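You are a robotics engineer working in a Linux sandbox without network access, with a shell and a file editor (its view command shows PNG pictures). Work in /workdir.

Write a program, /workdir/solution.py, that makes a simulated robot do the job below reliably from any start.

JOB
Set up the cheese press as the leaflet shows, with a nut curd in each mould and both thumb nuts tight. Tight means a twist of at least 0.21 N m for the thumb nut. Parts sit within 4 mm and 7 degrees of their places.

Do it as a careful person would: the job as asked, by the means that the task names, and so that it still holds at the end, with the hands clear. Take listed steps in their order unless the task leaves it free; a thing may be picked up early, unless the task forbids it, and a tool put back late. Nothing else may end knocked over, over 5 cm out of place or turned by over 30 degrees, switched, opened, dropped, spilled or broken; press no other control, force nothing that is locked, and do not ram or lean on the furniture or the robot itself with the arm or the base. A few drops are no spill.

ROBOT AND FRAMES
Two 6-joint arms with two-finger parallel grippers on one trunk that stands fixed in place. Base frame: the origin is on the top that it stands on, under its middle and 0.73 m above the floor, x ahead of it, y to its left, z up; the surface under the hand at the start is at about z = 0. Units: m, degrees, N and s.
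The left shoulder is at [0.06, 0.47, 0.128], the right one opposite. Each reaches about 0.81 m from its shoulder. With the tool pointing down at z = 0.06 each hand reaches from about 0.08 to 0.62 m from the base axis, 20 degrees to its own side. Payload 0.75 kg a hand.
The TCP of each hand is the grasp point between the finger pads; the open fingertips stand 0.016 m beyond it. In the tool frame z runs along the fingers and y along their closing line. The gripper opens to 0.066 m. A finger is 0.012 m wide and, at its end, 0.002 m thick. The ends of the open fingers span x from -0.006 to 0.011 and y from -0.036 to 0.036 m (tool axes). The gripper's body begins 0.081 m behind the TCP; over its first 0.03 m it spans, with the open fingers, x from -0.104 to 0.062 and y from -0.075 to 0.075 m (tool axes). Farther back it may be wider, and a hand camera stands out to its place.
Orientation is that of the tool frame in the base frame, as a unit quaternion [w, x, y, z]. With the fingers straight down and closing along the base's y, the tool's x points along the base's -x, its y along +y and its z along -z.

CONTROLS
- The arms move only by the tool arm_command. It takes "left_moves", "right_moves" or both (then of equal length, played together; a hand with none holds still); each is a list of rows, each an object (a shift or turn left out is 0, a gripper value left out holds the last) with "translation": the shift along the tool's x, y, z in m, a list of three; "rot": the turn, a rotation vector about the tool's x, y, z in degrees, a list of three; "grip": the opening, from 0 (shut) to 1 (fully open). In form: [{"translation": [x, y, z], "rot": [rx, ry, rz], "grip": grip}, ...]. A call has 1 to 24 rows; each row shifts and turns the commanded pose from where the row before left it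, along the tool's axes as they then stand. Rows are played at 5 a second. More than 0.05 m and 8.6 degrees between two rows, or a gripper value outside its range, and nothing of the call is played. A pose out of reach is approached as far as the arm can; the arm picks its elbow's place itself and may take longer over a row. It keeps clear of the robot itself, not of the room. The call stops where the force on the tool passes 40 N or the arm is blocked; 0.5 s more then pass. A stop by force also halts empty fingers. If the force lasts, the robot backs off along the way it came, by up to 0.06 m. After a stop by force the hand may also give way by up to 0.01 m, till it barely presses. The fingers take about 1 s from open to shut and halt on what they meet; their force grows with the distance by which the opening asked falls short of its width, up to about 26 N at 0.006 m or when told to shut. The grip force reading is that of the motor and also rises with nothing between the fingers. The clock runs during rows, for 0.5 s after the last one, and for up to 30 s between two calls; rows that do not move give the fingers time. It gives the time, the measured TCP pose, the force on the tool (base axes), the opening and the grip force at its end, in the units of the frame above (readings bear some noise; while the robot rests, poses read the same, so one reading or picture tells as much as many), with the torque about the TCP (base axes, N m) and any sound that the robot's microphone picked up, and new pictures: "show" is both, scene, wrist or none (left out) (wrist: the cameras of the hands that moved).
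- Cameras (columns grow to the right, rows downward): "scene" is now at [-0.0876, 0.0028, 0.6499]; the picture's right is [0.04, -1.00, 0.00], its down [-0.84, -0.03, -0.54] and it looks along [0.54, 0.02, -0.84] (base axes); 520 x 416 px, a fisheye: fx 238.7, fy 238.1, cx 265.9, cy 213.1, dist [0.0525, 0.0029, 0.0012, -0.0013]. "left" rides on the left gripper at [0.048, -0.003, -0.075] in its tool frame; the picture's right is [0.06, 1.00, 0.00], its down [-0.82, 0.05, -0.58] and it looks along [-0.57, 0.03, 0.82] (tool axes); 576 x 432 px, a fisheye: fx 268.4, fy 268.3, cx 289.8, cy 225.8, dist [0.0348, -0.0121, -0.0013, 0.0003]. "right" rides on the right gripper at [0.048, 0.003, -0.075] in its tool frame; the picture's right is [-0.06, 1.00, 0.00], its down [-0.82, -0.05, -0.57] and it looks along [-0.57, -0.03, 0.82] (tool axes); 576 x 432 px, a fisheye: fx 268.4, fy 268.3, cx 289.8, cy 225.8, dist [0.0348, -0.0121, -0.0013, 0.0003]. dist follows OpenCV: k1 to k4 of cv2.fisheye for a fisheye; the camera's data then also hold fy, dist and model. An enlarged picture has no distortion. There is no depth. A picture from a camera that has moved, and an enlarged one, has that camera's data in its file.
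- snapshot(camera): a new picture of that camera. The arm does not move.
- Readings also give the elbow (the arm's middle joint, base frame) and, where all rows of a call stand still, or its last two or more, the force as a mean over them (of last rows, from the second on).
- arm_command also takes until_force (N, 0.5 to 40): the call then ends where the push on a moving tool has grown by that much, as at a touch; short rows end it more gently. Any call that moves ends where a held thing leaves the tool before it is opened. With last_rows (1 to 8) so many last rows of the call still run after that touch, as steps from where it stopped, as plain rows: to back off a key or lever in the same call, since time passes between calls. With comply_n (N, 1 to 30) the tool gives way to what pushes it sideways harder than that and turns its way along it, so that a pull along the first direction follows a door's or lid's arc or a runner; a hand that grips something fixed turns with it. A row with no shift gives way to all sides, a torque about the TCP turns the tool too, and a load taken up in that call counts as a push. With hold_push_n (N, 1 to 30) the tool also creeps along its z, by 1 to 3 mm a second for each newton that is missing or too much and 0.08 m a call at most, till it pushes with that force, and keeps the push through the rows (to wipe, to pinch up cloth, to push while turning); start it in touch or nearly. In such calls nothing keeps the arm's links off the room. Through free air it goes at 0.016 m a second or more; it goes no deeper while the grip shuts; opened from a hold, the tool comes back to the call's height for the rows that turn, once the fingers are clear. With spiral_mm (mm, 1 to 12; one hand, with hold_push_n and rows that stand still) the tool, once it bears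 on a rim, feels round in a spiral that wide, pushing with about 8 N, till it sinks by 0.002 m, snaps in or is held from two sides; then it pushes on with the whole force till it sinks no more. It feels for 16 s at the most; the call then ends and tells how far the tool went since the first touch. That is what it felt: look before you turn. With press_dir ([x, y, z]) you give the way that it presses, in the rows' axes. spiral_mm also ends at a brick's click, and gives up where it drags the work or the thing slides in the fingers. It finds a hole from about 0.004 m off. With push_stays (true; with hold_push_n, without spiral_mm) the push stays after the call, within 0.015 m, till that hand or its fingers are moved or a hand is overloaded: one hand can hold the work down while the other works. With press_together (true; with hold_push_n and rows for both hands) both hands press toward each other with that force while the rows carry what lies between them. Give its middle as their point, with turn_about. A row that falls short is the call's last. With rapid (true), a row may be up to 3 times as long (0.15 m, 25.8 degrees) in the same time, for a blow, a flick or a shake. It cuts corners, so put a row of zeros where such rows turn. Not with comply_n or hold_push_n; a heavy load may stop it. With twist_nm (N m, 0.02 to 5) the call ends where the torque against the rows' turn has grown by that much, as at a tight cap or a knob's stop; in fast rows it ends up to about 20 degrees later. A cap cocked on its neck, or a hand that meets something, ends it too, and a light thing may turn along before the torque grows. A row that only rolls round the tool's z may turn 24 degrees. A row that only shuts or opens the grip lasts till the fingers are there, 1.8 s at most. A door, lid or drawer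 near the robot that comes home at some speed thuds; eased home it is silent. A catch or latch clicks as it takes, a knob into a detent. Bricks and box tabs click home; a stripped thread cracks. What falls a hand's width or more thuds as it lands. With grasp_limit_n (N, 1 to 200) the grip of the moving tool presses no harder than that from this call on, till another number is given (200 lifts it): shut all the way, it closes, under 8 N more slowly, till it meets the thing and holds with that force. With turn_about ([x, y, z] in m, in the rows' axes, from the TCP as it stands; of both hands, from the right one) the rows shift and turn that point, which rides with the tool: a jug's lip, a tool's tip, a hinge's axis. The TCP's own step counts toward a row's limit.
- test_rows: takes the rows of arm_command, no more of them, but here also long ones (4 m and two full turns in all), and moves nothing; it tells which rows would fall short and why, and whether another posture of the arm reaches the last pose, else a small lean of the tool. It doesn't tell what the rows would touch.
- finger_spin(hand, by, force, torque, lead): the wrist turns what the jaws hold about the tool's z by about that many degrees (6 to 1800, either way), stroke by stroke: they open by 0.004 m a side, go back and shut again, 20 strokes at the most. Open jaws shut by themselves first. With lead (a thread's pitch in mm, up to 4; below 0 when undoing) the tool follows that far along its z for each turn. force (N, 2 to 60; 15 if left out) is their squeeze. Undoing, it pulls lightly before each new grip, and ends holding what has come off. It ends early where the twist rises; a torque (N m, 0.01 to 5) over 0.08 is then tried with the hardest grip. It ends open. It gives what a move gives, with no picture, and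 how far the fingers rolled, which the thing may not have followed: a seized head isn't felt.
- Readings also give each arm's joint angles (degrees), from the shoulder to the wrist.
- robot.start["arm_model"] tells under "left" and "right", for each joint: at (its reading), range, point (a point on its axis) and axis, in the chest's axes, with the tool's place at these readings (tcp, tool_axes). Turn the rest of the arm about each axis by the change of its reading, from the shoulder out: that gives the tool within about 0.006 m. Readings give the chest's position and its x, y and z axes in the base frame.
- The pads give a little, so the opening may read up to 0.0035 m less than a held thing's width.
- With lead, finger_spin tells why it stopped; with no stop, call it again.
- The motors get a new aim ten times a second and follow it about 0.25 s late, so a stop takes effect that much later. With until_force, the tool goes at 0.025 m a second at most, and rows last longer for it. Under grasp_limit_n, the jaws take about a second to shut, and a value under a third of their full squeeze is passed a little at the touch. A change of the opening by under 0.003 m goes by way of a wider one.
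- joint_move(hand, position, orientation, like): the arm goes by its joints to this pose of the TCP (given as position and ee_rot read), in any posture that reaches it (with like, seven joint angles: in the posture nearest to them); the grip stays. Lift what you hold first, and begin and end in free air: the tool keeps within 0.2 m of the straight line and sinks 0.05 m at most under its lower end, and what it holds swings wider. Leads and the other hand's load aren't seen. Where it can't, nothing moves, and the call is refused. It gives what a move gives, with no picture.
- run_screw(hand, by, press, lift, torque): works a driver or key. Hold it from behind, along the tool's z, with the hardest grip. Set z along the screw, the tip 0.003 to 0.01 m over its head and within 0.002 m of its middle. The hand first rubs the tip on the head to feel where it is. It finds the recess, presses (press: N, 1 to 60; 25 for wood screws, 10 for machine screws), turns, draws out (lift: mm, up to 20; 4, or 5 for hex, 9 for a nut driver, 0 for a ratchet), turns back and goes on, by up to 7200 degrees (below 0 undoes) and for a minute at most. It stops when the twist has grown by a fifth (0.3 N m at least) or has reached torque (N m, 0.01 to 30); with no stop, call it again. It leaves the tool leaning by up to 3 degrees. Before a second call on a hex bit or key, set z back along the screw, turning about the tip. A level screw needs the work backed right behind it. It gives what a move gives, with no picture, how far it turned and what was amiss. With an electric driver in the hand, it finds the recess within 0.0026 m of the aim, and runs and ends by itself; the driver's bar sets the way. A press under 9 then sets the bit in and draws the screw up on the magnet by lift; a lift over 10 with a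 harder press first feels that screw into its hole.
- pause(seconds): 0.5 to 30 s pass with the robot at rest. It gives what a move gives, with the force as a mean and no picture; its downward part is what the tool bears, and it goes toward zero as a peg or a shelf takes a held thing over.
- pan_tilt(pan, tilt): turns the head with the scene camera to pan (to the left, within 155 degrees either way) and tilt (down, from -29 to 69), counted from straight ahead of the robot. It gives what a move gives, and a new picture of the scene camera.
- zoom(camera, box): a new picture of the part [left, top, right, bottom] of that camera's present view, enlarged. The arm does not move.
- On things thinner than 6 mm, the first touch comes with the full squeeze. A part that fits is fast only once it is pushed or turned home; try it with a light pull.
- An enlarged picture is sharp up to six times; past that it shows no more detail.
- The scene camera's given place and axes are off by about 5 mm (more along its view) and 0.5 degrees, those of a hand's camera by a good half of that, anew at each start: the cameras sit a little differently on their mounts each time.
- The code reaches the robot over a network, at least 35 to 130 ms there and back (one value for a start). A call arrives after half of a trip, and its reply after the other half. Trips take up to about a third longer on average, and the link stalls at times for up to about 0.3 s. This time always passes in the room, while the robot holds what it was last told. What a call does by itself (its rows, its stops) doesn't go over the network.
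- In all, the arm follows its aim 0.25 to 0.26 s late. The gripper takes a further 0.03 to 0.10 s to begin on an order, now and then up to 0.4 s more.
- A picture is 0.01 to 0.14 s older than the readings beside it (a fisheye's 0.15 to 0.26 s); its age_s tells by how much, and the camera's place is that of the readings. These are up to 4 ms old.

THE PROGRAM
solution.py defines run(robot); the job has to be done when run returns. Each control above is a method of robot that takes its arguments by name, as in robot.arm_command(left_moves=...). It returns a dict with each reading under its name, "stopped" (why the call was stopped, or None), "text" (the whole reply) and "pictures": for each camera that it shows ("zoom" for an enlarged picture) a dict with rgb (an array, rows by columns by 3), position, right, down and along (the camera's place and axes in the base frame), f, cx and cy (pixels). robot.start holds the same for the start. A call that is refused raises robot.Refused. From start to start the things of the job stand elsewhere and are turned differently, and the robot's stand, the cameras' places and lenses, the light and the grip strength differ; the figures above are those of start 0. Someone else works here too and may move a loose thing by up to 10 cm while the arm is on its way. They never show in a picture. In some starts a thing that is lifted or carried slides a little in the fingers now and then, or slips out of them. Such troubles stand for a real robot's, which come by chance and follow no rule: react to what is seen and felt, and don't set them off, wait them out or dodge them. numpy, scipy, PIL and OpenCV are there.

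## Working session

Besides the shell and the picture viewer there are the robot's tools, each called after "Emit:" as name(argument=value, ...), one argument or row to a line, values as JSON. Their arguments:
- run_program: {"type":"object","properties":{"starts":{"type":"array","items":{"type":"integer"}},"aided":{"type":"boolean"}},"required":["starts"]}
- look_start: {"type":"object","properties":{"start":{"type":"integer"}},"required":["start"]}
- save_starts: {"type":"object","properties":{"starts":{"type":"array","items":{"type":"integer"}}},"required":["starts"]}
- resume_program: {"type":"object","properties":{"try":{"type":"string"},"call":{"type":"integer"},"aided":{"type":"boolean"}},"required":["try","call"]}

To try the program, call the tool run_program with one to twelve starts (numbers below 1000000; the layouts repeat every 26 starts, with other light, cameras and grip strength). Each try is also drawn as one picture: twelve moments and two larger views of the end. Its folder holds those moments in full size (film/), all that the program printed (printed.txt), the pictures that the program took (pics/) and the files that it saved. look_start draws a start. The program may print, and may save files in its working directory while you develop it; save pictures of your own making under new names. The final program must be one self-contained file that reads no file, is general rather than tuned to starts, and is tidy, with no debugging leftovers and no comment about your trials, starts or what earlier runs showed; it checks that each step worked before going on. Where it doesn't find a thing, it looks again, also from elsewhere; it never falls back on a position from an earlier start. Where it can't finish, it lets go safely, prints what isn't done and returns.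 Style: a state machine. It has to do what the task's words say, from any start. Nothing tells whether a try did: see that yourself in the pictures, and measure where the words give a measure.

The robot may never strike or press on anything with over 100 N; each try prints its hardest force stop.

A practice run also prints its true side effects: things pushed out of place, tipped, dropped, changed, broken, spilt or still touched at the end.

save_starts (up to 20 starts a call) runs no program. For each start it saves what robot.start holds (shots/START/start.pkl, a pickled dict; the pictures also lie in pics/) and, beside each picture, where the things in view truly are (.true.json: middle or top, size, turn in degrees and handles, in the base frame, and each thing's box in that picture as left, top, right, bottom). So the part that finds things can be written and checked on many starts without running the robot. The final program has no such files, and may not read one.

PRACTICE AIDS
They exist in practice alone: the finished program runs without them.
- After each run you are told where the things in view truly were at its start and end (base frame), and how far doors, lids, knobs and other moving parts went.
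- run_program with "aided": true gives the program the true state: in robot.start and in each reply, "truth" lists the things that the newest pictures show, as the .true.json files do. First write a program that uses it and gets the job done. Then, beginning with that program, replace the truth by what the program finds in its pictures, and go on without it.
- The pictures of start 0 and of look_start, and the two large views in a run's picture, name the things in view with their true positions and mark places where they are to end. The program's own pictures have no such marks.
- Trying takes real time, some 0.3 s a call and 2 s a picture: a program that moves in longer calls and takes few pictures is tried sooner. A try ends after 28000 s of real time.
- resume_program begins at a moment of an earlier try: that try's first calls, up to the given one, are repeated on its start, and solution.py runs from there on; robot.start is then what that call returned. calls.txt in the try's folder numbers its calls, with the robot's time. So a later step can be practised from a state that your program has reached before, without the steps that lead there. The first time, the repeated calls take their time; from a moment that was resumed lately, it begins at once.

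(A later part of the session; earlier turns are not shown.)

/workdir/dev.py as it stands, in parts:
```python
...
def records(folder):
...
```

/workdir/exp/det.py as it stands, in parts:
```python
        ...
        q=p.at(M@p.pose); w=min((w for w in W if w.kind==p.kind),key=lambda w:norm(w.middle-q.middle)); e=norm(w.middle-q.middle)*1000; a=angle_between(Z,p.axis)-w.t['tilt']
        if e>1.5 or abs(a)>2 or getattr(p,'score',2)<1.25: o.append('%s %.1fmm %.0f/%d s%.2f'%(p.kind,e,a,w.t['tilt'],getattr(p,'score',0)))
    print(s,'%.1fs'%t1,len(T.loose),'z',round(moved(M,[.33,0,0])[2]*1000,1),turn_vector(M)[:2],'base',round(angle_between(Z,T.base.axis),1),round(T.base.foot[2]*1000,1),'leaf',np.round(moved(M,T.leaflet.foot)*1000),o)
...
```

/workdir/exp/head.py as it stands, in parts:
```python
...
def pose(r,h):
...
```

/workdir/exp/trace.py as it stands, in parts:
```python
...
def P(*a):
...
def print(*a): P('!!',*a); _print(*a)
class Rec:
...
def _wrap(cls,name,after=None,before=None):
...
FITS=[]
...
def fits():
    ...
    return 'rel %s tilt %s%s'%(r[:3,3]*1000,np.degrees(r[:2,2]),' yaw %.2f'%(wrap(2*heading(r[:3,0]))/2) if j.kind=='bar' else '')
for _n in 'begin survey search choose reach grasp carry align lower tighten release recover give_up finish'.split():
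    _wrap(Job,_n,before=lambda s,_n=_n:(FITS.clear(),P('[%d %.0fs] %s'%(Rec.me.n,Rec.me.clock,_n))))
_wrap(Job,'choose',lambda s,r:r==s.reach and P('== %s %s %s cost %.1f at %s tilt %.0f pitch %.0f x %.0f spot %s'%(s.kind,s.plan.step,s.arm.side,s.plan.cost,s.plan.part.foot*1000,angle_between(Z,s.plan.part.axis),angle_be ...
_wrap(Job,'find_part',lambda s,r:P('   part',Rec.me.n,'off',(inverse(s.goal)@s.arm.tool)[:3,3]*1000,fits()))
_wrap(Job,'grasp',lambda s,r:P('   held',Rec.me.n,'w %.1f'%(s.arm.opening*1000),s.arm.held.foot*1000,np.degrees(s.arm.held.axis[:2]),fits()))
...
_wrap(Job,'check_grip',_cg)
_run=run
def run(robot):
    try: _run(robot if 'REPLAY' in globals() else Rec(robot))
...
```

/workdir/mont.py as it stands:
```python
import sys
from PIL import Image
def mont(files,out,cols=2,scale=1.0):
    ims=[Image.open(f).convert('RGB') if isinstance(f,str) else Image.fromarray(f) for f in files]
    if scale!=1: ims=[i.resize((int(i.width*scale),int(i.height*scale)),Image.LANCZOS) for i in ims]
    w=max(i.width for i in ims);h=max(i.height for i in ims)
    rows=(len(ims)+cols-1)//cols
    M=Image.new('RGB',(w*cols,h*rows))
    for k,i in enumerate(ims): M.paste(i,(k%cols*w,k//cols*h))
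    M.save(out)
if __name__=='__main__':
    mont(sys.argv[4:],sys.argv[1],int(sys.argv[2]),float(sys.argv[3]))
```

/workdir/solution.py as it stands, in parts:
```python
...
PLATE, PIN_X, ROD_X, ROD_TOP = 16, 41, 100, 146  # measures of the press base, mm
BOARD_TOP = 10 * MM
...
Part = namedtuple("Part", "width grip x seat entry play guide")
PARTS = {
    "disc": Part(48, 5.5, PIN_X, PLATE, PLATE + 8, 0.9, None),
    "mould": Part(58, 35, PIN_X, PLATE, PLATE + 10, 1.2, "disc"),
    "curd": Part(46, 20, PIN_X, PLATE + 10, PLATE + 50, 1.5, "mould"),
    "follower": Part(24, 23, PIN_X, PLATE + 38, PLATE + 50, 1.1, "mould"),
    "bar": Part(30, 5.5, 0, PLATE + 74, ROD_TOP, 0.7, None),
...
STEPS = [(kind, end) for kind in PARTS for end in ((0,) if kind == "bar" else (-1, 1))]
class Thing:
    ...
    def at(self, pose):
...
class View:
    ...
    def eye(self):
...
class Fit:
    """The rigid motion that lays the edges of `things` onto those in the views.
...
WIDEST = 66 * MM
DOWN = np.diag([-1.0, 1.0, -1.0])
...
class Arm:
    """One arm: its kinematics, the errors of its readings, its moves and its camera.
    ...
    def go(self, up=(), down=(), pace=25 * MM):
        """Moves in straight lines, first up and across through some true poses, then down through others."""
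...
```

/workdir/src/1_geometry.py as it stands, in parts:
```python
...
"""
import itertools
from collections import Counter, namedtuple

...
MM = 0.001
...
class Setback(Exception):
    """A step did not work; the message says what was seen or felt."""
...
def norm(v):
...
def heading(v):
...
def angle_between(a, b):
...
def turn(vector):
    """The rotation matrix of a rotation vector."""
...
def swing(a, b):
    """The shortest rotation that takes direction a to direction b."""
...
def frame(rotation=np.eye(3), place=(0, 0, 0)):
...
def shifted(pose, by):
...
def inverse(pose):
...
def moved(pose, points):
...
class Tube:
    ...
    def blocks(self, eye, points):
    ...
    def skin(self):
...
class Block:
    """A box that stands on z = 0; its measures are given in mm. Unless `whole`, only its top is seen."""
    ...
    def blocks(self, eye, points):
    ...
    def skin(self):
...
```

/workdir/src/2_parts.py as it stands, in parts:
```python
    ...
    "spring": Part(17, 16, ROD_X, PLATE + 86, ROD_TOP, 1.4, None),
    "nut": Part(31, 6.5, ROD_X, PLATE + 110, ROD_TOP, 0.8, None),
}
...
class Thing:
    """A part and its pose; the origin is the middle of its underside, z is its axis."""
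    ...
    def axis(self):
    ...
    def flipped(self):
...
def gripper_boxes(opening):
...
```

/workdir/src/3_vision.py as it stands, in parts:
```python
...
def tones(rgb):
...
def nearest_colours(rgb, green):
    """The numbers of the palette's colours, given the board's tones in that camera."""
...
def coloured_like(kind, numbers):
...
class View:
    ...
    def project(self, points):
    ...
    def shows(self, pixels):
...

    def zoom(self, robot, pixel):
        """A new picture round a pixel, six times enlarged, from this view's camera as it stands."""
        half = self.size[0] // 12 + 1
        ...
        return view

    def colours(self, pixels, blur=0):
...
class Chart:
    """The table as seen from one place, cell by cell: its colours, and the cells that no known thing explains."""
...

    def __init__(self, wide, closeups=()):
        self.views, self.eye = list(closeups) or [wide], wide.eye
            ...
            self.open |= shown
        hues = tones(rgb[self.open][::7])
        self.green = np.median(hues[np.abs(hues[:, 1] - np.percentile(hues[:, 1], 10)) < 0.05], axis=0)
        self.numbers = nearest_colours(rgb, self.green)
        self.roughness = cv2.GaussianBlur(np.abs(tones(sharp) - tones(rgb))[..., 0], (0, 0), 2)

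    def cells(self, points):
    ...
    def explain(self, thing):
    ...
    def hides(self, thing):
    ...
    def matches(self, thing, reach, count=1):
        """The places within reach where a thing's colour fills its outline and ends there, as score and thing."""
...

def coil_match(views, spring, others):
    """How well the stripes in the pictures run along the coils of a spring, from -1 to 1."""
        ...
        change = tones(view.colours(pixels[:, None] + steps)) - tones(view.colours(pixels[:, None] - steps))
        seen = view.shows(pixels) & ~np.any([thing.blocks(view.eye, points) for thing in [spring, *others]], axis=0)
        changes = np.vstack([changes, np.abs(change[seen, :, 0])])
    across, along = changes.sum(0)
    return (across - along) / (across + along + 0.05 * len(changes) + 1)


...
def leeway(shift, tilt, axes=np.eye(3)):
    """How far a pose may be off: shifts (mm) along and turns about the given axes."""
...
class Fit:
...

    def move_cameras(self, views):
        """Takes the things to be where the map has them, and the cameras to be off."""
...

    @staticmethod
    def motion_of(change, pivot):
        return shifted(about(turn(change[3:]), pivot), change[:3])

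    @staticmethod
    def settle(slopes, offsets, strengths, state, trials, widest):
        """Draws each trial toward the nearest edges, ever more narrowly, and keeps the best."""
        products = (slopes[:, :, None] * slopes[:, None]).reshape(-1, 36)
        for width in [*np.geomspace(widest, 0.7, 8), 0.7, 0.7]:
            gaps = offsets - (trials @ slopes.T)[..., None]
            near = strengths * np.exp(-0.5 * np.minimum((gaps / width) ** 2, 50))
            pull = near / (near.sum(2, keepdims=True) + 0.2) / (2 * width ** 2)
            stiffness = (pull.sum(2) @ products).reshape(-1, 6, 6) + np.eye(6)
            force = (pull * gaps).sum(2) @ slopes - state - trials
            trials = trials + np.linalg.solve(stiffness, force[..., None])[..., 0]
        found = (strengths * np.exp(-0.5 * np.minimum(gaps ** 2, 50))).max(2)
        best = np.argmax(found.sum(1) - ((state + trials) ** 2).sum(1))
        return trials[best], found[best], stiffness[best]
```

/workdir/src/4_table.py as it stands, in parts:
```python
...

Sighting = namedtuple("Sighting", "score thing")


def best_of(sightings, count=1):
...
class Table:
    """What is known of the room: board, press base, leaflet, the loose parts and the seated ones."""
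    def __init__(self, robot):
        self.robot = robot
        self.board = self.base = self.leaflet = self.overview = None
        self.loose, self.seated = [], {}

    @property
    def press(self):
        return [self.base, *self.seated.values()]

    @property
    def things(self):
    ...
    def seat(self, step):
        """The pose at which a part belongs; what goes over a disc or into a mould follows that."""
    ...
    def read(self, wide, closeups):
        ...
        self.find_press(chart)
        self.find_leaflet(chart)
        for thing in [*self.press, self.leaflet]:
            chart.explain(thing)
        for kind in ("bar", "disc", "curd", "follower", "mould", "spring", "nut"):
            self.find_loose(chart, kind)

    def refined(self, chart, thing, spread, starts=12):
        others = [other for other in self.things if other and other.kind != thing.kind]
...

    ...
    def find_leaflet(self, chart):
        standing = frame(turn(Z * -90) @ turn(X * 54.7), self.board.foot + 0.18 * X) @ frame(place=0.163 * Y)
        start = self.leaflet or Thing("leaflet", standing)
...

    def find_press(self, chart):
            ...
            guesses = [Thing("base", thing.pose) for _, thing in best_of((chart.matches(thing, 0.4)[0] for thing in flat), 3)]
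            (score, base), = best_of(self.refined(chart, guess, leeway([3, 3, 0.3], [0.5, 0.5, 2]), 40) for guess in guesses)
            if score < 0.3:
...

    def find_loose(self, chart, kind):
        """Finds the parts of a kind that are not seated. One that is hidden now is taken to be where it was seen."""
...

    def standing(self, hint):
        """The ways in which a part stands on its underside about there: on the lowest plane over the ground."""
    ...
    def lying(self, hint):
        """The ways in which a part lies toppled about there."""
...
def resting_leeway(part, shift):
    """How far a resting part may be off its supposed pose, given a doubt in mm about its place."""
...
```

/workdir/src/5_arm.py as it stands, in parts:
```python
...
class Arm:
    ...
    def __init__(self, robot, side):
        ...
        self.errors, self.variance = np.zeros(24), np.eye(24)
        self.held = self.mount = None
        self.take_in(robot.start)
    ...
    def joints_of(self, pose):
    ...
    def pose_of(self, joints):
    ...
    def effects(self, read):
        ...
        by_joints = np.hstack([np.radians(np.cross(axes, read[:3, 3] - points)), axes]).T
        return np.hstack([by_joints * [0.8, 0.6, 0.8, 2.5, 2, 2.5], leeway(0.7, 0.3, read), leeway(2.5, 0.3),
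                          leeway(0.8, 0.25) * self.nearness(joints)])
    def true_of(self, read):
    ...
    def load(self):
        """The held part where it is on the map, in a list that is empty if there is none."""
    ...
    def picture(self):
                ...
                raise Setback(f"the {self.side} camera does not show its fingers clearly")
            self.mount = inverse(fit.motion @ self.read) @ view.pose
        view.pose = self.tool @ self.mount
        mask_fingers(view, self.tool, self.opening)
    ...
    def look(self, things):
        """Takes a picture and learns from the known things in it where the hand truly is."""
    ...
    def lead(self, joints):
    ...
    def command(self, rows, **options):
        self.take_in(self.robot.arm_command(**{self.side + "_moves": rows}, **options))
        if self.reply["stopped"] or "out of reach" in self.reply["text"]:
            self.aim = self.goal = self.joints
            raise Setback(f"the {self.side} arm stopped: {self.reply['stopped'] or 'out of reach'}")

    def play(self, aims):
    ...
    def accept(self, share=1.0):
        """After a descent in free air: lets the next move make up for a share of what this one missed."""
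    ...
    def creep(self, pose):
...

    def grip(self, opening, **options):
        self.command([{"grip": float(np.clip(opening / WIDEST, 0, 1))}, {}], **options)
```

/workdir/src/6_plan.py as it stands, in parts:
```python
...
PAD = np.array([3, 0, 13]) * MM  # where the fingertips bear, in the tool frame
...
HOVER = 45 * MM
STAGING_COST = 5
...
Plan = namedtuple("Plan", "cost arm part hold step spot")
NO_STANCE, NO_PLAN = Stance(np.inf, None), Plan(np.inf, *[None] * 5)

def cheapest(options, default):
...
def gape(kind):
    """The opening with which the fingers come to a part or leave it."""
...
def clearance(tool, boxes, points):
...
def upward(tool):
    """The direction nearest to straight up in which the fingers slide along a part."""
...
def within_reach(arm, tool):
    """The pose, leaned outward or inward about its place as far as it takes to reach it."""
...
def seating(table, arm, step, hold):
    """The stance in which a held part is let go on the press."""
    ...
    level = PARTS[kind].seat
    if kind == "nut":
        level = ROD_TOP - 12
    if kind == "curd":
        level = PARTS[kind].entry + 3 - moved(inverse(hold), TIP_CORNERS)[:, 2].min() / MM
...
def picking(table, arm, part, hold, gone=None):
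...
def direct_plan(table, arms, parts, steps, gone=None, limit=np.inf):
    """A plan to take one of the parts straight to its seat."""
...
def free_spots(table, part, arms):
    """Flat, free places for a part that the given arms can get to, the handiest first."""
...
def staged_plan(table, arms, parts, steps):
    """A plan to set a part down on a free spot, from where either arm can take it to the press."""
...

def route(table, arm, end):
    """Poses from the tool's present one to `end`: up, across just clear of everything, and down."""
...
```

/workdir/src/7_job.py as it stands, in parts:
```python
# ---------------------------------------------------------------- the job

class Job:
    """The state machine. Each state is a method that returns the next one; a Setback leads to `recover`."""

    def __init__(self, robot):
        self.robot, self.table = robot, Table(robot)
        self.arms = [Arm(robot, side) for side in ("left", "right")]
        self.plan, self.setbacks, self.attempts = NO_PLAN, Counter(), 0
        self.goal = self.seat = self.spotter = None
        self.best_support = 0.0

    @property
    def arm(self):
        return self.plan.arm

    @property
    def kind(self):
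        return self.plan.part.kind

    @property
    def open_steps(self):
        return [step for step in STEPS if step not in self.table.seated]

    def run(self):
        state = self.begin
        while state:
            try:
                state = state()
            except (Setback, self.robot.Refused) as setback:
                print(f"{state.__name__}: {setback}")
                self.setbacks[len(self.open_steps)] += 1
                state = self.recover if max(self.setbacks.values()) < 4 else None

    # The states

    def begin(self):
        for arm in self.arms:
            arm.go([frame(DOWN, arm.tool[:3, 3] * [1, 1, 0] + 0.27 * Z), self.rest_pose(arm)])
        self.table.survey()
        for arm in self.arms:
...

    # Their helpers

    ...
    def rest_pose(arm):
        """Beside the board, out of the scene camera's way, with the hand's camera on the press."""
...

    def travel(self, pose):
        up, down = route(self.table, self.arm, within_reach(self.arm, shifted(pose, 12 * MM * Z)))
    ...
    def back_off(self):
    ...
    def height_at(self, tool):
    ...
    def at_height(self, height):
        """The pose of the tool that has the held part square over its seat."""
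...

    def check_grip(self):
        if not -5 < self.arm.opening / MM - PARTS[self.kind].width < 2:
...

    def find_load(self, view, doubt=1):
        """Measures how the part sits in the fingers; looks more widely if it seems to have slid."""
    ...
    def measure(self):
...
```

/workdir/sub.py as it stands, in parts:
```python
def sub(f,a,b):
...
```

View /workdir/v/a.png

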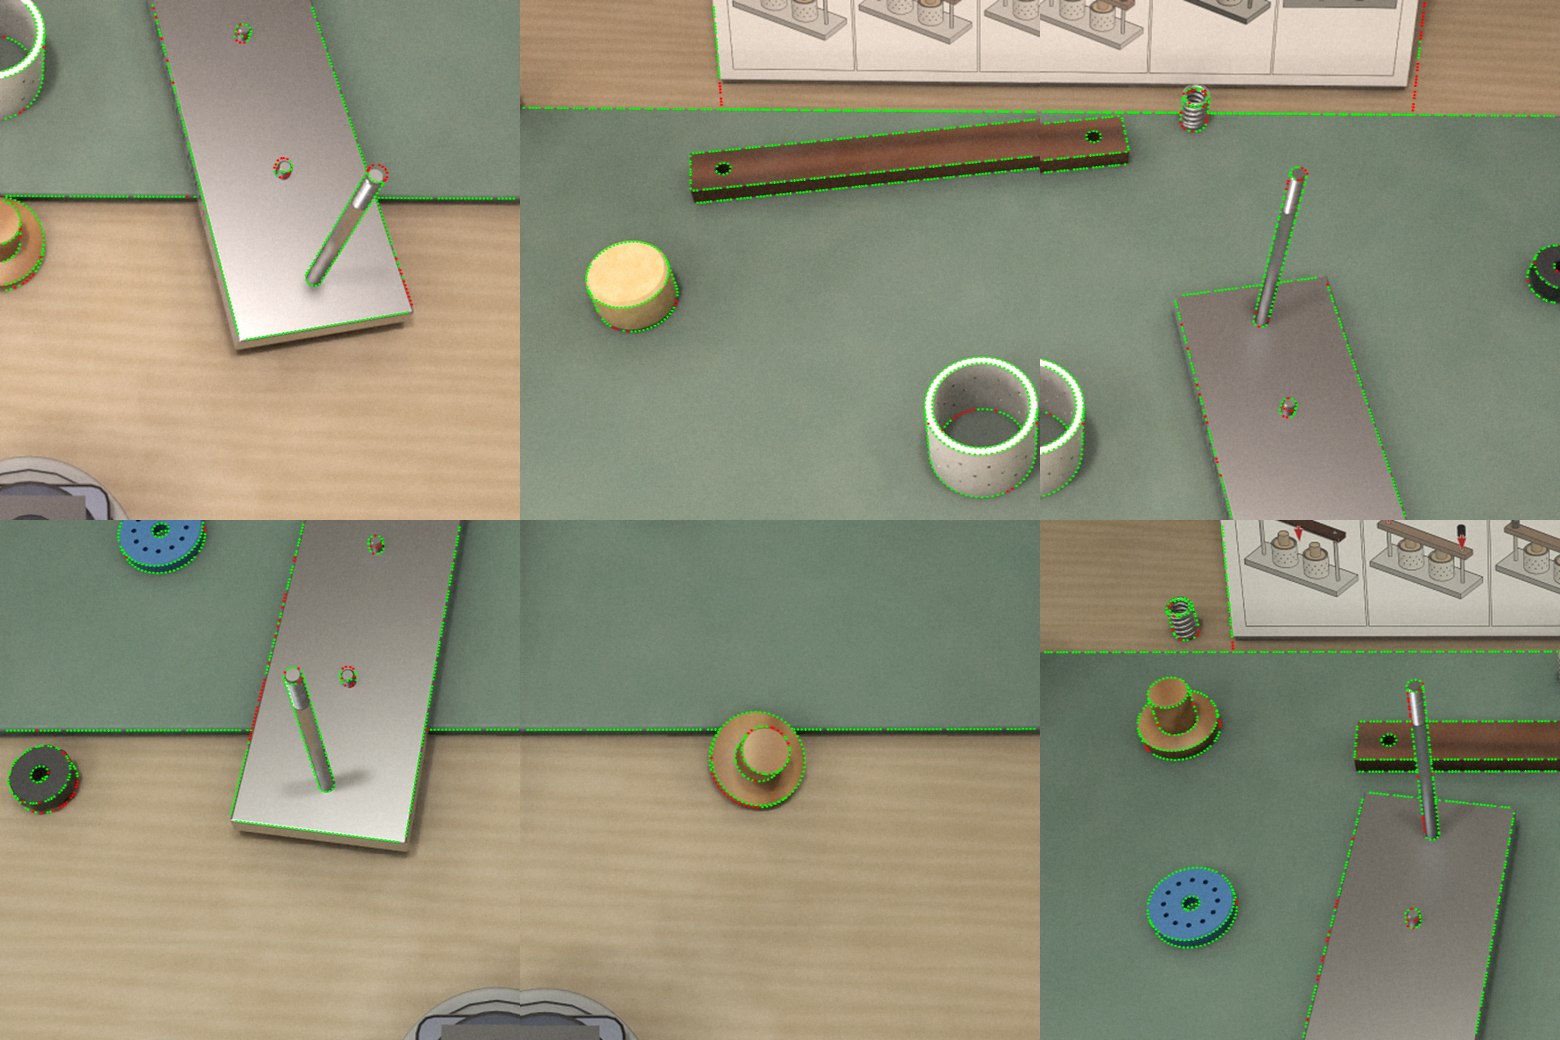

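```bash
cd /workdir && python3 - <<'E'
from sub import sub
sub(3,'("base leaflet mould spring", 0.35','("base leaflet mould spring nut", 0.35')
E
cat > exp/x.py <<'E'
exec(open('dev.py').read())
from scipy.optimize import least_squares
D=pickle.load(open('exp/sur.pkl','rb')); ims=[]
for s in (29,35,28,32):
    W,V,wide=D[s]
    R=list(records('runs/021_start%d'%s)) if os.path.exists('runs/021_start%d'%s) else None
    tr=[t for n,k,r in R for t in r.get('truth',[]) if 'leaf' in t['name'] or 'base' in t['name']][:2]
    print(s,[(t['name'],t['centre'],t['size'],t['yaw'],t['tilt']) for t in tr])
    l=[t for t in tr if 'leaf' in t['name']][0]
    for wd in(420,425,430,435,440):
      o=[]
      for dz in(0,4,8):
        th=Thing('leaflet',frame(turn(Z*-90)@turn(X*54.7),np.array(l['centre'])+[0,0,dz*MM]),[Block(wd,326,1)])
        f=Fit(V+[wide],[th],leeway([5,3,.1],[.5,1,1]),th.foot,starts=100); p=f.motion@th.pose; o.append('%.2f %s %.1f'%(f.support,np.round(p[:3,3]*1000),angle_between(Z,p[:3,2])))
      print('  ',wd,o)
    b=[w for w in W if w.kind=='base'][0]
    for lw in(leeway([3,3,.3],[.5,.5,2]),leeway([3,3,1.5],[1,1,2])):
        g=b.at(frame(turn(Z*heading(b.pose[:3,0])),b.foot*[1,1,0]+Z*.01))
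        for yaw in (0,90):
          g2=g.at(g.pose@frame(turn(Z*(yaw)))) if b.t['tilt']<=3 else g
          f=Fit(V,[g2],lw,g.foot,starts=60); p=f.motion@g2.pose
          if f.support>.4: print('   base',round(f.support,2),p[:3,3]*1000,np.degrees(p[:2,2]))
E
python3 -c "exec(open('exp/x.py').read())"
```

```text
29 [('press base', [0.238, -0.126, 0.082], [0.25, 0.09, 0.146], -170.0, 1), ('leaflet', [0.635, -0.013, 0.133], [0.42, 0.193, 0.265], -90.0, 0)]
   420 ['0.82 [635. -17. 133.] 58.5', '0.79 [636. -13. 137.] 52.4', '0.82 [631. -13. 141.] 54.9']
   425 ['0.82 [638. -13. 133.] 54.7', '0.84 [632. -12. 137.] 57.5', '0.81 [630. -11. 141.] 55.8']
   430 ['0.80 [638. -11. 133.] 55.8', '0.81 [633. -10. 137.] 56.2', '0.79 [630. -10. 141.] 55.7']
   435 ['0.80 [637. -10. 133.] 56.3', '0.77 [633.  -9. 137.] 56.4', '0.74 [630.  -7. 141.] 55.4']
   440 ['0.75 [638.  -7. 133.] 55.5', '0.74 [634.  -6. 137.] 55.5', '0.69 [630. -17. 141.] 54.9']
   base 0.71 [ 238.93 -125.71    9.37] [-0.25 -0.58]
   base 0.73 [ 239.59 -125.98    7.99] [-0.39 -0.54]
35 [('press base', [0.252, 0.073, 0.082], [0.25, 0.09, 0.146], 173.0, 1), ('press base', [0.252, 0.073, 0.082], [0.25, 0.09, 0.146], 173.0, 1)]Traceback (most recent call last):
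  File "<string>", line 1, in <module>
    exec(open('exp/x.py').read())
    ~~~~^^^^^^^^^^^^^^^^^^^^^^^^^
  File "<string>", line 9, in <module>
IndexError: list index out of range
```

```bash
cd /workdir && grep -h "TEXT" runs/0*/log.txt | sed 's/TEXT [0-9]* //; s/[0-9.]\+/N/g' | cut -c1-330 | sort | uniq -c | sort -rn | head -20; cat runs/021_start26/printed.txt | head; ls runs/021_start26
```

```text
      9       finger_spin ['fingers rolled: N', 'strokes: N']
      2       arm_command ['stopped in row N (right hand): the torque grew by the amount asked; the commanded pose is now the measured one']
      1       finger_spin ['fingers rolled: N', 'strokes: N', 'stopped: the twist at the wrist rose to the torque asked for']
      1       finger_spin ['fingers rolled: N', 'strokes: N', 'stopped: the grip shut on nothing']
      1       arm_command ['stopped in row N (left hand): the held thing left the tool; the commanded pose is now the measured one']
      1       arm_command ['stopped in row N (left hand): the force on the tool passed its limit at N N (the readings are from after the stop); the commanded pose is now the measured one']
      1       arm_command ['right hand out of reach, approached as far as the arm can: row N (row N: joint N at its end (N is at the shoulder); short by N m and N degrees)']
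      1       arm_command ["right hand out of reach, approached as far as the arm can: row N (row N: the arm can't take that pose from this posture; short by N m and N degrees)"]
calls.txt
film
film.png
log.txt
pics
printed.txt
rec.pkl
solution.py
```

```bash
cd /workdir && python3 - <<'E'
from sub import sub
# ---- table
sub(4,"self.board.foot + 0.18 * X)","self.board.foot + 0.21 * X)")
sub(4,"leeway([3, 3, 0.3], [0.5, 0.5, 2]), 40)","leeway([3, 3, 0.6], [0.6, 0.6, 2]), 40)")
s=open('src/4_table.py').read()
a=s.index("        self.find_leaflet(chart)\n"); b=s.index("    def refined(")
s=s[:a]+'''        self.find_leaflet(chart)
        self.check_seats(chart)
        self.find_parts(chart)

'''+s[b:]
a=s.index("    def find_loose("); b=s.index("    def standing(")
s=s[:a]+'''    def check_seats(self, chart):
        """Looks whether the part let go last is in its seat, where it may also have fallen by itself."""
        if self.doubtful:
            part = self.seated.pop(self.doubtful, Thing(self.doubtful[0], self.seat(self.doubtful)))
            support, seen = self.refined(chart, part, leeway([0.7, 0.7, 0.5], 0.5))
            if support + top_match(chart, seen, self.press) > 1.1:
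                self.seated[self.doubtful] = part
            self.doubtful = None

    def find_parts(self, chart):
        for thing in [*self.press, self.leaflet]:
            chart.explain(thing)
        for kind in ("bar", "disc", "curd", "follower", "mould", "spring", "nut"):
            self.find_loose(chart, kind, sum(step[0] == kind for step in self.open_steps))

    def find_loose(self, chart, kind, count):
        """Finds the parts of a kind that are not seated. One that is hidden now is taken to be where it was seen."""
        known = [part for part in self.loose if part.kind == kind]
        self.loose = [part for part in self.loose if part.kind != kind]
        found = [Sighting(LIKELY, part) if chart.hides(part) else self.rated(chart, part, 0.7) for part in known]
        if sum(score > CERTAIN for score, _ in found) < count:
            samples = [Thing(kind, frame(turn(Z * yaw), self.board.foot + BOARD_TOP * Z))
                       for yaw in range(0, 180, 4 if kind == "bar" else 180)]
            hints = best_of((match for sample in samples for match in chart.matches(sample, 0.7, 4)), 4)
            found += [self.identify(chart, hint) for score, hint in hints if score > 0.15]
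        for score, part in best_of(found, len(found)):
            if score >= LIKELY and count and all(norm(part.middle - other.middle) > 15 * MM for other in self.loose):
                self.loose.append(part)
                chart.explain(part)
                count -= 1

    def rated(self, chart, guess, doubt):
        """A part fitted near a guess, with how well its edges and its colour agree with the pictures."""
        support, part = self.refined(chart, guess, resting_leeway(guess, doubt))
        if part.kind == "spring":
            support += 3 * coil_match(chart.views, part, self.things) - 0.7
        return Sighting(support + chart.matches(part, 0)[0][0] - 0.1 * (part.axis[2] < 0.99), part)

    def identify(self, chart, hint):
        """How a part rests near the place of a hint: standing, leaning on an edge, or lying."""
        best = Sighting(0.0, hint)
        _, hint = chart.matches(hint, 0.025)[0]
        for postures in (self.standing, self.lying):
            if best.score < CERTAIN:
                guesses = best_of((chart.matches(thing, 0.012)[0] for thing in postures(hint)), 3)
                best, = best_of([best, *(self.rated(chart, guess, 1.5) for _, guess in guesses)])
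        return best

'''+s[b:]
open('src/4_table.py','w').write(s)
sub(4,'''Sighting = namedtuple("Sighting", "score thing")
''','''Sighting = namedtuple("Sighting", "score thing")
LIKELY, CERTAIN = 1.0, 1.35  # scores of a sighting: up to 1 for its edges and up to 1 for its colour
''')
sub(4,'''        self.board = self.base = self.leaflet = self.overview = None
        self.loose, self.seated = [], {}
''','''        self.board = self.base = self.leaflet = self.overview = None
        self.loose, self.seated = [], {}
        self.doubtful = None  # the step whose seat the next survey has to check

    @property
    def open_steps(self):
        return [step for step in STEPS if step not in self.seated]
''')
sub(3,'''def coil_match(''','''def top_match(chart, part, others):
    """The share of a part's upper face that shows its colour, as far as it is in sight."""
    face = part.skin()
    face = part.middle + 0.9 * (face - part.middle) + part.axis * 0.05 * part.height
    face = face[(face - part.foot) @ part.axis > 0.99 * part.height]
    face = face[~np.any([other.blocks(chart.eye, face) for other in others], axis=0)]
    return coloured_like(part.kind, chart.numbers[tuple(chart.cells(face).T)]).sum() / max(len(face), 1)


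def coil_match(''')
# ---- arm
sub(5,"leeway(0.7, 0.3, read), leeway(2.5, 0.3),","leeway(0.7, 0.3, read), leeway([6, 6, 2], 0.35),")
sub(5,'''        if self.reply["stopped"] or "out of reach" in self.reply["text"]:
            self.aim = self.goal = self.joints
            raise Setback(f"the {self.side} arm stopped: {self.reply['stopped'] or 'out of reach'}")
''','''        stop = self.reply["stopped"] or "out of reach" * ("out of reach" in self.reply["text"])
        if stop:
            self.aim = self.goal = self.joints
        if stop and "torque grew" not in stop:
            raise Setback(f"the {self.side} arm {stop}")
''')
sub(5,'''    def grip(self, opening, **options):
        self.command([{"grip": float(np.clip(opening / WIDEST, 0, 1))}, {}], **options)
''','''    def poise(self, sink=0.0):
        """Aims so that the hand neither sinks nor rises by itself while its wrist rolls."""
        self.goal = self.joints_of(shifted(self.pose_of(self.goal), -sink * Z))
        self.play([self.goal + self.lead(self.goal) / 2])

    def grip(self, opening, **options):
        self.command([{"grip": float(np.clip(opening / WIDEST, 0, 1))}, {}], **options)

    def roll(self, angle, opening=None, **options):
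        """Rolls the wrist, after setting the fingers if an opening is given. Returns the twist then felt."""
        count = 1 + int(abs(angle) / 23.9)
        rows = [] if opening is None else [{"grip": opening / WIDEST}]
        self.aim, self.goal = (joints + angle * np.eye(6)[5] for joints in (self.aim, self.goal))
        self.command(rows + [{"rot": [0, 0, float(angle / count)]}] * count + [{}], **options)
        return self.reply[self.side + "_torque"][2]
''')
# ---- planning
sub(6,'''def route(table, arm, end):''','''def perch_plan(table, arms, step):
    """The arm that can turn a nut in the longest strokes, and its pose at the start of a stroke."""
    nut, boxes = table.seated[step], gripper_boxes(gape("nut"))
    obstacles = table.obstacles([thing for (_, end), thing in table.seated.items() if end * step[1] >= 0])
    best = Perch(0, None, None, step)
    for arm in arms:
        place = nut.foot + 5 * MM * nut.axis
        upright = frame(swing(Z, nut.axis) @ turn(Z * heading(place - arm.shoulder)) @ DOWN, place)
        with contextlib.suppress(Setback):
            middle = within_reach(arm, upright)
            lean = angle_between(middle[:3, 2], upright[:3, 2])
            rolls = np.arange(-140, 141, 10)
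            tools = [middle @ frame(turn(Z * roll)) for roll in rolls]
            free = [clearance(tool, boxes[-4:], obstacles) > 10 * MM and clearance(tool, boxes, obstacles) > 3 * MM
                    and lean * abs(np.sin(np.radians(roll))) < 4.5 for roll, tool in zip(rolls, tools)]
            for span, in ndimage.find_objects(ndimage.label(free)[0]):
                stroke = np.ptp(rolls[span]) - norm(place - arm.shoulder)
                best = max(best, Perch(stroke, arm, tools[span.start], step), key=lambda perch: perch.stroke)
    if not best.arm:
        raise Setback("neither hand has the reach and the room to turn the nut")
    return best


def route(table, arm, end):''')
sub(6,'''NO_STANCE, NO_PLAN''','''Perch = namedtuple("Perch", "stroke arm tool step")
NO_STANCE, NO_PLAN''')
sub(1,"import itertools\n","import contextlib\nimport itertools\n")
E
sed -i "/T.dbg/d" exp/det.py
```

```text
(no output)
```

```bash
cd /workdir && python3 - <<'E'
from sub import sub
s=open('src/3_vision.py').read()
a=s.index("def top_match("); b=s.index("def coil_match(")
s=s[:a]+'''def colour_match(views, green, part, others):
    """The share of a part that shows its colour, as far as it is in sight."""
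    points = part.middle + 0.9 * (part.skin() - part.middle)
    others = [other for other in others if norm(other.middle - part.middle) > 4 * MM]
    rgb = np.vstack([view.colours(view.project(points)[None])[0, view.sees(points, others)] for view in views])
    return (coloured_like(part.kind, nearest_colours(rgb, green)).sum() + 1) / (len(rgb) + 2)


'''+s[b:]
open('src/3_vision.py','w').write(s)
sub(3,'''        seen = view.shows(pixels) & ~np.any([thing.blocks(view.eye, points) for thing in [spring, *others]], axis=0)
        changes = np.vstack([changes, np.abs(change[seen, :, 0])])
''','''        changes = np.vstack([changes, np.abs(change[view.sees(points, [spring, *others]), :, 0])])
''')
sub(3,'''    def zoom(self, robot, pixel):''','''    def sees(self, points, things):
        return self.shows(self.project(points)) & ~np.any([thing.blocks(self.eye, points) for thing in things], axis=0)

    def zoom(self, robot, pixel):''')
sub(3,'''    others = [other for other in others if norm(other.middle - part.middle) > 4 * MM]
''','''    others = [other for other in others if other is not part]
''')
sub(4,"if support + top_match(chart, seen, self.press) > 1.1:\n                self.seated[self.doubtful] = part\n            self.doubtful = None",
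 "if support + colour_match(chart.views, chart.green, seen, self.press) > 1.1:\n                self.seated[self.doubtful], self.doubtful = part, None")
sub(2,'''Part(31, 6.5, ROD_X, PLATE + 110, ROD_TOP, 0.8, None)''','''Part(31, 6.5, ROD_X, ROD_TOP - 11.7, ROD_TOP, 0.8, None)''')
sub(6,'''    if kind == "nut":
        level = ROD_TOP - 12
''','')
sub(5,"self.held = self.mount = None","self.held = self.mount = self.green = None")
sub(5,'''            self.mount = inverse(fit.motion @ self.read) @ view.pose
''','''            self.mount, self.green = inverse(fit.motion @ self.read) @ view.pose, Chart(view).green
''')
s=open('src/7_job.py').read()
a=s.index("    # Their helpers")
s='''# ---------------------------------------------------------------- the job

PITCH = 1.25 * MM
FREE_TURN = 1950  # how far a nut turns from the start of its thread while it stays clear of its spring
TIGHT = 0.28  # N m beyond the twist of a free nut, which leaves a margin for the noise of the reading
PATIENCE = 5  # setbacks at one step before the job is given up


class Job:
    """The state machine. Each state is a method that returns the next one; a Setback leads to `recover`.

    Each part:  survey > choose > (search) > prepare > reach > grasp > carry > align > lower > release
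    Each nut:   survey > choose > perch > run_down > tighten > leave
    """

    def __init__(self, robot):
        self.robot, self.table = robot, Table(robot)
        self.arms = [Arm(robot, side) for side in ("left", "right")]
        self.plan, self.setbacks, self.attempts = NO_PLAN, Counter(), 0
        self.goal = self.seat = None
        self.best_support = 0.0
        self.slack = {step: FREE_TURN for step in STEPS if step[0] == "nut"}  # of the nuts that are not yet tight

    @property
    def arm(self):
        return self.plan.arm

    @property
    def kind(self):
        return self.plan.part.kind

    @property
    def patience(self):
        return PATIENCE - max(self.setbacks.values(), default=0)

    def run(self):
        state = self.begin
        while state and self.patience > -3:
            try:
                state = state()
            except (Setback, self.robot.Refused) as setback:
                print(f"Setback in {state.__name__}: {setback}")
                self.setbacks[len(self.table.open_steps) + len(self.slack)] += 1
                state = self.recover if self.table.leaflet else self.begin
        self.finish()

    # States that look and decide

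    def begin(self):
        for arm in self.arms:
            arm.go([frame(DOWN, arm.tool[:3, 3] * [1, 1, 0] + 0.27 * Z), self.rest_pose(arm)])
        self.table.survey()
        for arm in self.arms:
            arm.look(self.table.things)
        return self.choose

    def survey(self):
        self.park()
        self.table.survey()
        return self.choose

    def choose(self):
        if self.arm and self.arm.held:
            return self.put_aside
        if self.patience <= 0 or not self.slack:
            return None
        if not self.table.open_steps:
            return self.perch
        steps, parts = self.table.next_up()
        return self.search if len(parts) < len(steps) else self.prepare

    def search(self):
        """Looks for a missing part with the hands' cameras, from several places over the table."""
        table = self.table
        steps, parts = table.next_up()
        for arm in self.arms:
            for pose in self.lookouts(arm):
                if len(parts) < len(steps):
                    arm.go(*route(table, arm, pose))
                    table.look_for(steps[0][0], Chart(arm.look(table.things), green=arm.green))
                    steps, parts = table.next_up()
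            self.park()
        if steps and not parts:
            raise Setback(f"no {steps[0][0]} is to be seen")
        return self.prepare if steps else self.choose

    def prepare(self):
        steps, parts = self.table.next_up()
        self.plan = direct_plan(self.table, self.arms, parts, steps)
        if self.plan.cost > STAGING_COST + 1:
            self.plan = cheapest([staged_plan(self.table, self.arms, parts, steps)], self.plan)
        if self.plan.cost == np.inf:
            raise Setback(f"there is no way to take a {parts[0].kind} to the press")
        return self.reach

    # States that move a part

    def reach(self):
        part = self.plan.part
        self.goal = picking(self.table, self.arm, part, self.plan.hold).tool
        self.come_down_on(part)
        return self.grasp

    def grasp(self):
        arm, part = self.arm, self.plan.part
        arm.grip(0, grasp_limit_n=12 if self.kind == "curd" else 200)
        if not -5 < arm.opening / MM - PARTS[self.kind].width < 2:
            raise Setback(f"the fingers stand {arm.opening / MM:.0f} mm apart, which is not the {self.kind}'s width")
        arm.held = part.at(inverse(self.goal) @ part.pose)
        if arm.held.axis[2] > 0:
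            arm.held = arm.held.flipped()
        arm.held.pose[:3, 3] += (inverse(arm.tool) @ self.goal)[:3, 3] * [1, 0, 1]
        self.table.loose.remove(part)
        self.table.doubtful, self.best_support = self.plan.step, 0.0
        arm.go([shifted(self.goal, upward(self.goal) * 30 * MM)], pace=12 * MM)
        self.check_grip()
        self.find_load(arm.look(self.table.things), 2)
        return self.carry

    def carry(self):
        arm, step, spot = self.arm, self.plan.step, self.plan.spot
        self.goal = (seating(self.table, arm, step, arm.held.pose) if step else picking(self.table, arm, spot, arm.held.pose)).tool
        if self.goal is None:
            raise Setback(f"the {self.kind} sits badly in the fingers")
        self.seat, self.attempts = self.table.seat(step) if step else spot.pose, 0
        self.travel(self.at_height(self.entry + 19 * MM))
        return self.align

    def align(self):
        """Creeps down to just over the entry, steering by the pictures; starts anew if it ends up off."""
        arm = self.arm
        play = PARTS[self.kind].play * MM if self.plan.step else 4 * MM
        for round_ in range(5):
            self.measure()
            for _ in range(12):
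                if self.height < self.entry + 3 * MM:
                    break
                arm.creep(self.at_height(max(self.height - 3.5 * MM, self.entry + 1.5 * MM)))
                self.check_grip()
            self.measure()
            if self.miss < play * (1 + round_ / 4):
                return self.lower
            self.back_off()
        raise Setback(f"the {self.kind} cannot be steered over its place")

    def lower(self):
        """Goes straight down till the part is in its seat, or till the hand lags because the part has met something."""
        arm, start, top = self.arm, self.arm.true_of(self.arm.pose_of(self.arm.goal)), self.height
        end = self.height_at(self.goal)
        depth = lag = 0.0
        while self.height > end + 0.5 * MM and lag < (3 * MM if self.height < end + 2 * MM else 7 * MM):
            depth += np.clip((min(self.height - end, self.entry - self.height)) / 2, 2 * MM, 8 * MM)
            arm.go(down=[shifted(start, -depth * self.seat[:3, 2])], pace=8 * MM)
            lag = max(depth - (top - self.height), 0)
            self.check_grip()
        if self.height < end + 2.5 * MM:
            return self.release
        self.back_off()
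        self.attempts += 1
        if self.attempts > 6:
            raise Setback(f"the {self.kind} does not go down into its place")
        return self.align

    def release(self):
        arm, table, step = self.arm, self.table, self.plan.step
        part = arm.held.at(self.seat)
        if step:
            table.seated[step] = part
        else:
            table.loose.append(part)
        arm.held = None
        arm.grip(gape(self.kind))
        self.withdraw(arm)
        if step:
            self.inspect(part, leeway([1, 1, 0.3], 0.3))
        return self.survey

    # States that turn a nut. A nut that is tightened alone tips the bar, so both are run down first.

    def perch(self):
        self.plan = perch_plan(self.table, self.arms, max(self.slack, key=self.slack.get))
        self.goal, nut = self.plan.tool, self.table.seated[self.plan.step]
        self.come_down_on(nut)
        self.arm.accept()
        self.arm.poise()
        return self.run_down

    def run_down(self):
        arm, step = self.arm, self.plan.step
        while self.slack[step]:
            start, angle = arm.aim[5], min(self.plan.stroke, self.slack[step])
            self.slack[step] -= angle
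            arm.roll(angle, opening=0, grasp_limit_n=200, twist_nm=0.2)
            if arm.reply["stopped"]:
                self.slack[step] = 0
            self.end_stroke(start)
        return self.leave if any(self.slack.values()) else self.tighten

    def tighten(self):
        """Turns in ever smaller steps and reads the twist at rest, till three readings in a row say tight."""
        arm = self.arm
        free = np.mean([arm.roll(3) for _ in range(6)])
        arm.roll(-18)
        for _ in range(1 + int(FREE_TURN / self.plan.stroke)):
            start, twists = arm.aim[5], [0.0] * 3
            arm.grip(0, grasp_limit_n=200)
            while arm.aim[5] - start < self.plan.stroke - 5 and np.mean(twists[-3:]) < TIGHT:
                twists.append(arm.roll(np.interp(max(twists[-2:]) / TIGHT, [0.4, 0.8, 1.2], [18, 5, 1])) - free)
            self.end_stroke(start)
            if np.mean(twists[-3:]) >= TIGHT:
                del self.slack[self.plan.step]
                return self.leave
        raise Setback("the nut does not get tight")

    def leave(self):
        nut = self.table.seated[self.plan.step]
        self.withdraw(self.arm)
        self.inspect(nut, leeway([0.2, 0.2, 2], 0.1))
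        return self.survey

    # States for when things go wrong, and the end

    def recover(self):
        """Backs away from a step that failed. A part that is still in the fingers stays there."""
        arm = self.arm
        if arm and not self.rests(arm):
            self.take_stock(arm)
            if not arm.held:
                arm.grip(arm.opening + 12 * MM)
            self.withdraw(arm, 70 * MM if arm.held else 45 * MM)
            arm.go(down=[shifted(arm.true_of(arm.pose_of(arm.goal)), -3 * MM * Z)])
            arm.accept()
        return self.survey

    def put_aside(self):
        """Sets down a part that could not be fitted, so that it can be taken anew."""
        arm = self.arm
        for spot in free_spots(self.table, arm.held, [arm]):
            if picking(self.table, arm, spot, arm.held.pose).cost < np.inf:
                self.plan = self.plan._replace(step=None, spot=spot)
                return self.carry
        raise Setback(f"there is no place to set the {self.kind} down")

    def finish(self):
        for kind, end in self.table.open_steps:
            print(f"Not done: a {kind} is not on the press.")
        for _ in self.slack:
            print("Not done: a thumb nut is not tight.")
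        if not self.table.open_steps and not self.slack:
            print("The press is set up and both thumb nuts are tight.")

'''+s[a:]
open('src/7_job.py','w').write(s)
sub(7,'''    def travel(self, pose):''','''    def rests(self, arm):
        return norm((arm.tool - self.rest_pose(arm))[:3, 3]) < 0.03

    def park(self):
        for arm in self.arms:
            if not self.rests(arm):
                arm.go(*route(self.table, arm, self.rest_pose(arm)))
            if not arm.held and arm.opening < WIDEST - 3 * MM:
                arm.grip(WIDEST)

    def lookouts(self, arm):
        side = np.sign(arm.shoulder[1])
        places = np.array([(0.42, 0.36, 0.2), (0.42, 0.17, 0.2), (0.28, 0.22, 0.2), (0.2, 0.25, 0.2)]) * [1, side, 1]
        return [within_reach(arm, frame(turn(Z * heading(place - arm.shoulder)) @ DOWN, place)) for place in places]

    def come_down_on(self, part):
        """Takes the open fingers to their goal round a part, looking at it before each step down."""
        arm, up = self.arm, upward(self.goal)
        arm.grip(gape(part.kind))
        clear = ((part.skin() - moved(self.goal, PAD)) @ up).max() + 9 * MM
        self.travel(shifted(self.goal, up * max(HOVER, clear + 20 * MM)))
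        wanted, lag = np.inf, 0.0
        for _ in range(14):
            self.find_part(part)
            off = (arm.tool - self.goal)[:3, 3]
            height, aside = off @ up, norm(off - up * (off @ up))
            lag = max(lag + 0.55 * (height - wanted), 0)
            if aside < 3 * MM and height < (1.2 * MM if lag < 3 * MM else 3 * MM):
                return
            if lag > 9 * MM:
                break
            if height > clear + 6 * MM:
                wanted = clear + 3 * MM
            elif aside > 2.5 * MM:
                wanted = max(height - MM, 0)
            else:
                wanted = max(0.3 * height - 1.5 * MM, 0)
            arm.creep(within_reach(arm, shifted(self.goal, up * wanted)))
        raise Setback(f"the fingers do not come down round the {part.kind}")

    @staticmethod
    def withdraw(arm, rise=40 * MM):
        tool = arm.tool
        arm.go([within_reach(arm, shifted(tool, upward(tool) * height)) for height in (rise / 2, rise)], pace=10 * MM)

    def end_stroke(self, start):
        """Opens the fingers and rolls back to where the stroke began, as much lower as the nut has come down."""
        arm, nut = self.arm, self.table.seated[self.plan.step]
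        if arm.opening < 20 * MM:
            raise Setback("the fingers have lost the nut")
        angle = arm.aim[5] - start
        nut.pose = shifted(nut.pose, -nut.axis * PITCH * angle / 360)
        arm.roll(-angle, opening=gape("nut") - 4 * MM)
        arm.poise(sink=PITCH * angle / 360)

    def travel(self, pose):''')
s=open('src/7_job.py').read()
a=s.index("    def check_grip("); b=s.index("    def find_load(")
s=s[:a]+'''    @staticmethod
    def take_stock(arm):
        arm.command([{}] * 4)
        if arm.opening < 5 * MM:
            arm.held = None

    def check_grip(self):
        if self.arm.opening < 5 * MM:
            raise Setback(f"the {self.kind} has left the fingers")

    def find_part(self, part):
        """Corrects the place of the part that the hand is coming to, and the hand's goal with it."""
        table, view = self.table, self.arm.look(self.table.things)
        if part in table.loose:
            group, spread = [part], resting_leeway(part, 1.5)
        else:
            group, spread = table.press, leeway([0.7, 0.7, 0.1], [0.05, 0.05, 0.3])
        fit = Fit([view], group, spread, part.middle, table.things, starts=10)
        for thing in group:
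            thing.pose = fit.motion @ thing.pose
        self.goal = fit.motion @ self.goal
        if fit.support < 0.3 or colour_match([view], self.arm.green, part, table.things) < 0.3:
            raise Setback(f"the {part.kind} is no longer where it was")

    def inspect(self, part, spread):
        """Measures with the hand's camera how a part sits on the press."""
        table, view = self.table, self.arm.look(self.table.things)
        rest = [thing for thing in table.press if thing is not part]
        Fit([view], rest, leeway(0.7, 0.2), part.foot, [part], starts=6).move_cameras([view])
        part.pose = Fit([view], [part], spread, part.middle, rest, starts=10).motion @ part.pose

'''+s[b:]
open('src/7_job.py','w').write(s)
sub(4,'''    @property
    def press(self):''','''    def next_up(self):
        """The open steps of the kind that comes next, and the loose parts of that kind."""
        kinds = [kind for kind, _ in self.open_steps[:1]]
        return [step for step in self.open_steps if step[0] in kinds], [part for part in self.loose if part.kind in kinds]

    @property
    def press(self):''')
sub(4,'''        self.check_seats(chart)
        self.find_parts(chart)
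''','''        self.check_seat(chart)
        for thing in [*self.press, self.leaflet]:
            chart.explain(thing)
        for kind in ("bar", "disc", "curd", "follower", "mould", "spring", "nut"):
            self.find_loose(chart, kind)

    def look_for(self, kind, chart):
        """Adds what a further picture shows of a missing part."""
        self.check_seat(chart)
        for thing in [*self.press, *self.loose, self.leaflet]:
            chart.explain(thing)
        self.find_loose(chart, kind)
''')
s=open('src/4_table.py').read()
a=s.index("    def find_parts("); b=s.index("    def find_loose(")
s=s[:a]+s[b:]
s=s.replace("def check_seats","def check_seat").replace("def find_loose(self, chart, kind, count)","def find_loose(self, chart, kind)").replace("        known = [part for part in self.loose if part.kind == kind]\n","        count = sum(step[0] == kind for step in self.open_steps)\n        known = [part for part in self.loose if part.kind == kind]\n")
open('src/4_table.py','w').write(s)
sub(3,"def __init__(self, wide, closeups=()):","def __init__(self, wide, closeups=(), green=None):")
sub(3,'''        hues = tones(rgb[self.open][::7])
        self.green = np.median(hues[np.abs(hues[:, 1] - np.percentile(hues[:, 1], 10)) < 0.05], axis=0)
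        self.numbers = nearest_colours(rgb, self.green)
''','''        if green is None:
            hues = tones(rgb[self.open][::7])
            green = np.median(hues[np.abs(hues[:, 1] - np.percentile(hues[:, 1], 10)) < 0.05], axis=0)
        self.green, self.numbers = green, nearest_colours(rgb, green)
''')
# ---- trace
t='exp/trace.py'
sub(t,"'begin survey search choose reach grasp carry align lower tighten release recover give_up finish'","'begin survey search reach grasp carry align lower perch run_down tighten leave release recover put_aside finish'")
sub(t,"_wrap(Job,'choose',","_wrap(Job,'prepare',")
sub(t,"lambda s,r:P('   part',","lambda s,r,p:P('   part',")
sub(t,"_run=run\n",'''_cm=colour_match
def colour_match(*a):
    r=_cm(*a); FITS.append('col%.2f'%r); return r
_wrap(Table,'check_seat',before=lambda s,c:(FITS.clear(),setattr(s,'_d',s.doubtful)),after=lambda s,r,c:s._d and P('   seat',s._d,'OK' if not s.doubtful else 'NOT SEEN',fits()))
def _sv(s,r):
    now={}
    for p in [s.base]+s.loose: now[(p.kind,*np.round(p.middle*1000).astype(int).tolist(),int(angle_between(Z,p.axis)))]=p
    old=getattr(s,'_old',{}); s._old=now
    P('   map',len(s.loose),'of',len(s.open_steps),[k for k in now if not any(k[0]==o[0] and np.abs(np.subtract(k[1:],o[1:])).max()<4 for o in old)])
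_wrap(Table,'survey',_sv); _wrap(Table,'look_for',lambda s,r,*a:_sv(s,r))
TW=[]
_wrap(Arm,'roll',lambda s,r,a,**k:TW.append('%.0f:%.2f/%.0f'%(a,r,s.opening*1000)))
def _es(s,r,*a):
    P('   stroke',Rec.me.n,' '.join(TW),'tool',moved(inverse(s.table.seated[s.plan.step].pose),s.arm.tool[:3,3])*1000); TW.clear()
_wrap(Job,'end_stroke',_es)
_wrap(Job,'perch',lambda s,r:P('== perch',s.plan.step,s.arm.side,'stroke %.0f'%s.plan.stroke,'lean %.0f'%angle_between(-Z,s.plan.tool[:3,2]),s.arm.joints))
_wrap(Job,'leave',lambda s,r:P('   left nut at',moved(inverse(s.table.base.pose),s.table.seated[s.plan.step].foot)*1000,fits()))
_run=run
''')
E
sed -i "s/getattr(p,'score',2)<1.25/False/" exp/det.py; python3 -c "exec(open('exp/det.py').read())"; python3 build.py exp/trace.py
```

```text
26 7.5s 13 z -0.9 [-0.14 -0.21] base 0.2 9.5 leaf [604. -82. 133.] ['disc 2.0mm 0/0 s0.00', 'mould 1.5mm 0/0 s0.00', 'nut 1.9mm 0/0 s0.00', 'nut 3.0mm 1/15 s0.00']
27 6.5s 13 z -0.3 [ 0.   -0.03] base 0.1 10.1 leaf [ 612. -110.  133.] []
28 7.0s 13 z -0.4 [-0.05 -0.03] base 0.0 9.7 leaf [606. -18. 133.] []
29 8.2s 13 z -0.3 [-0.06 -0.08] base 0.7 8.8 leaf [612. -15. 133.] ['base 2.6mm -0/1 s0.00', 'curd 0.1mm -2/17 s0.00', 'spring 2.2mm 0/0 s0.00']
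30 6.7s 13 z -0.6 [-0.09 -0.15] base 0.1 10.0 leaf [612. -59. 133.] ['disc 1.6mm 0/0 s0.00', 'curd 1.7mm 0/21 s0.00', 'mould 2.4mm -0/13 s0.00']
32 6.4s 13 z -0.3 [-0.02 -0.02] base 0.1 10.2 leaf [612. -10. 133.] []
33 7.3s 13 z -0.3 [ 0.01 -0.06] base 0.1 9.9 leaf [ 615. -112.  133.] ['curd 0.2mm -2/20 s0.00', 'nut 2.0mm 3/15 s0.00']
34 6.6s 13 z -0.9 [-0.07 -0.09] base 0.2 9.7 leaf [610.  31. 133.] ['disc 1.6mm 0/0 s0.00']
35 5.8s 13 z -0.5 [ 0.12 -0.12] base 0.8 8.7 leaf [612. -10. 133.] ['base 3.5mm -0/1 s0.00', 'mould 1.6mm 0/0 s0.00']
36 6.0s 13 z -0.4 [-0.04 -0.09] base 0.4 9.6 leaf [612. -19. 133.] ['mould 1.8mm 1/13 s0.00', 'nut 2.1mm 8/16 s0.00']
37 5.7s 13 z -0.4 [ 0.06 -0.13] base 0.3 9.0 leaf [612.  11. 133.] ['mould 1.7mm -0/13 s0.00']
38 5.8s 13 z -0.3 [-0.04 -0.05] base 0.1 10.6 leaf [ 631. -116.  133.] []
1721 lines
```

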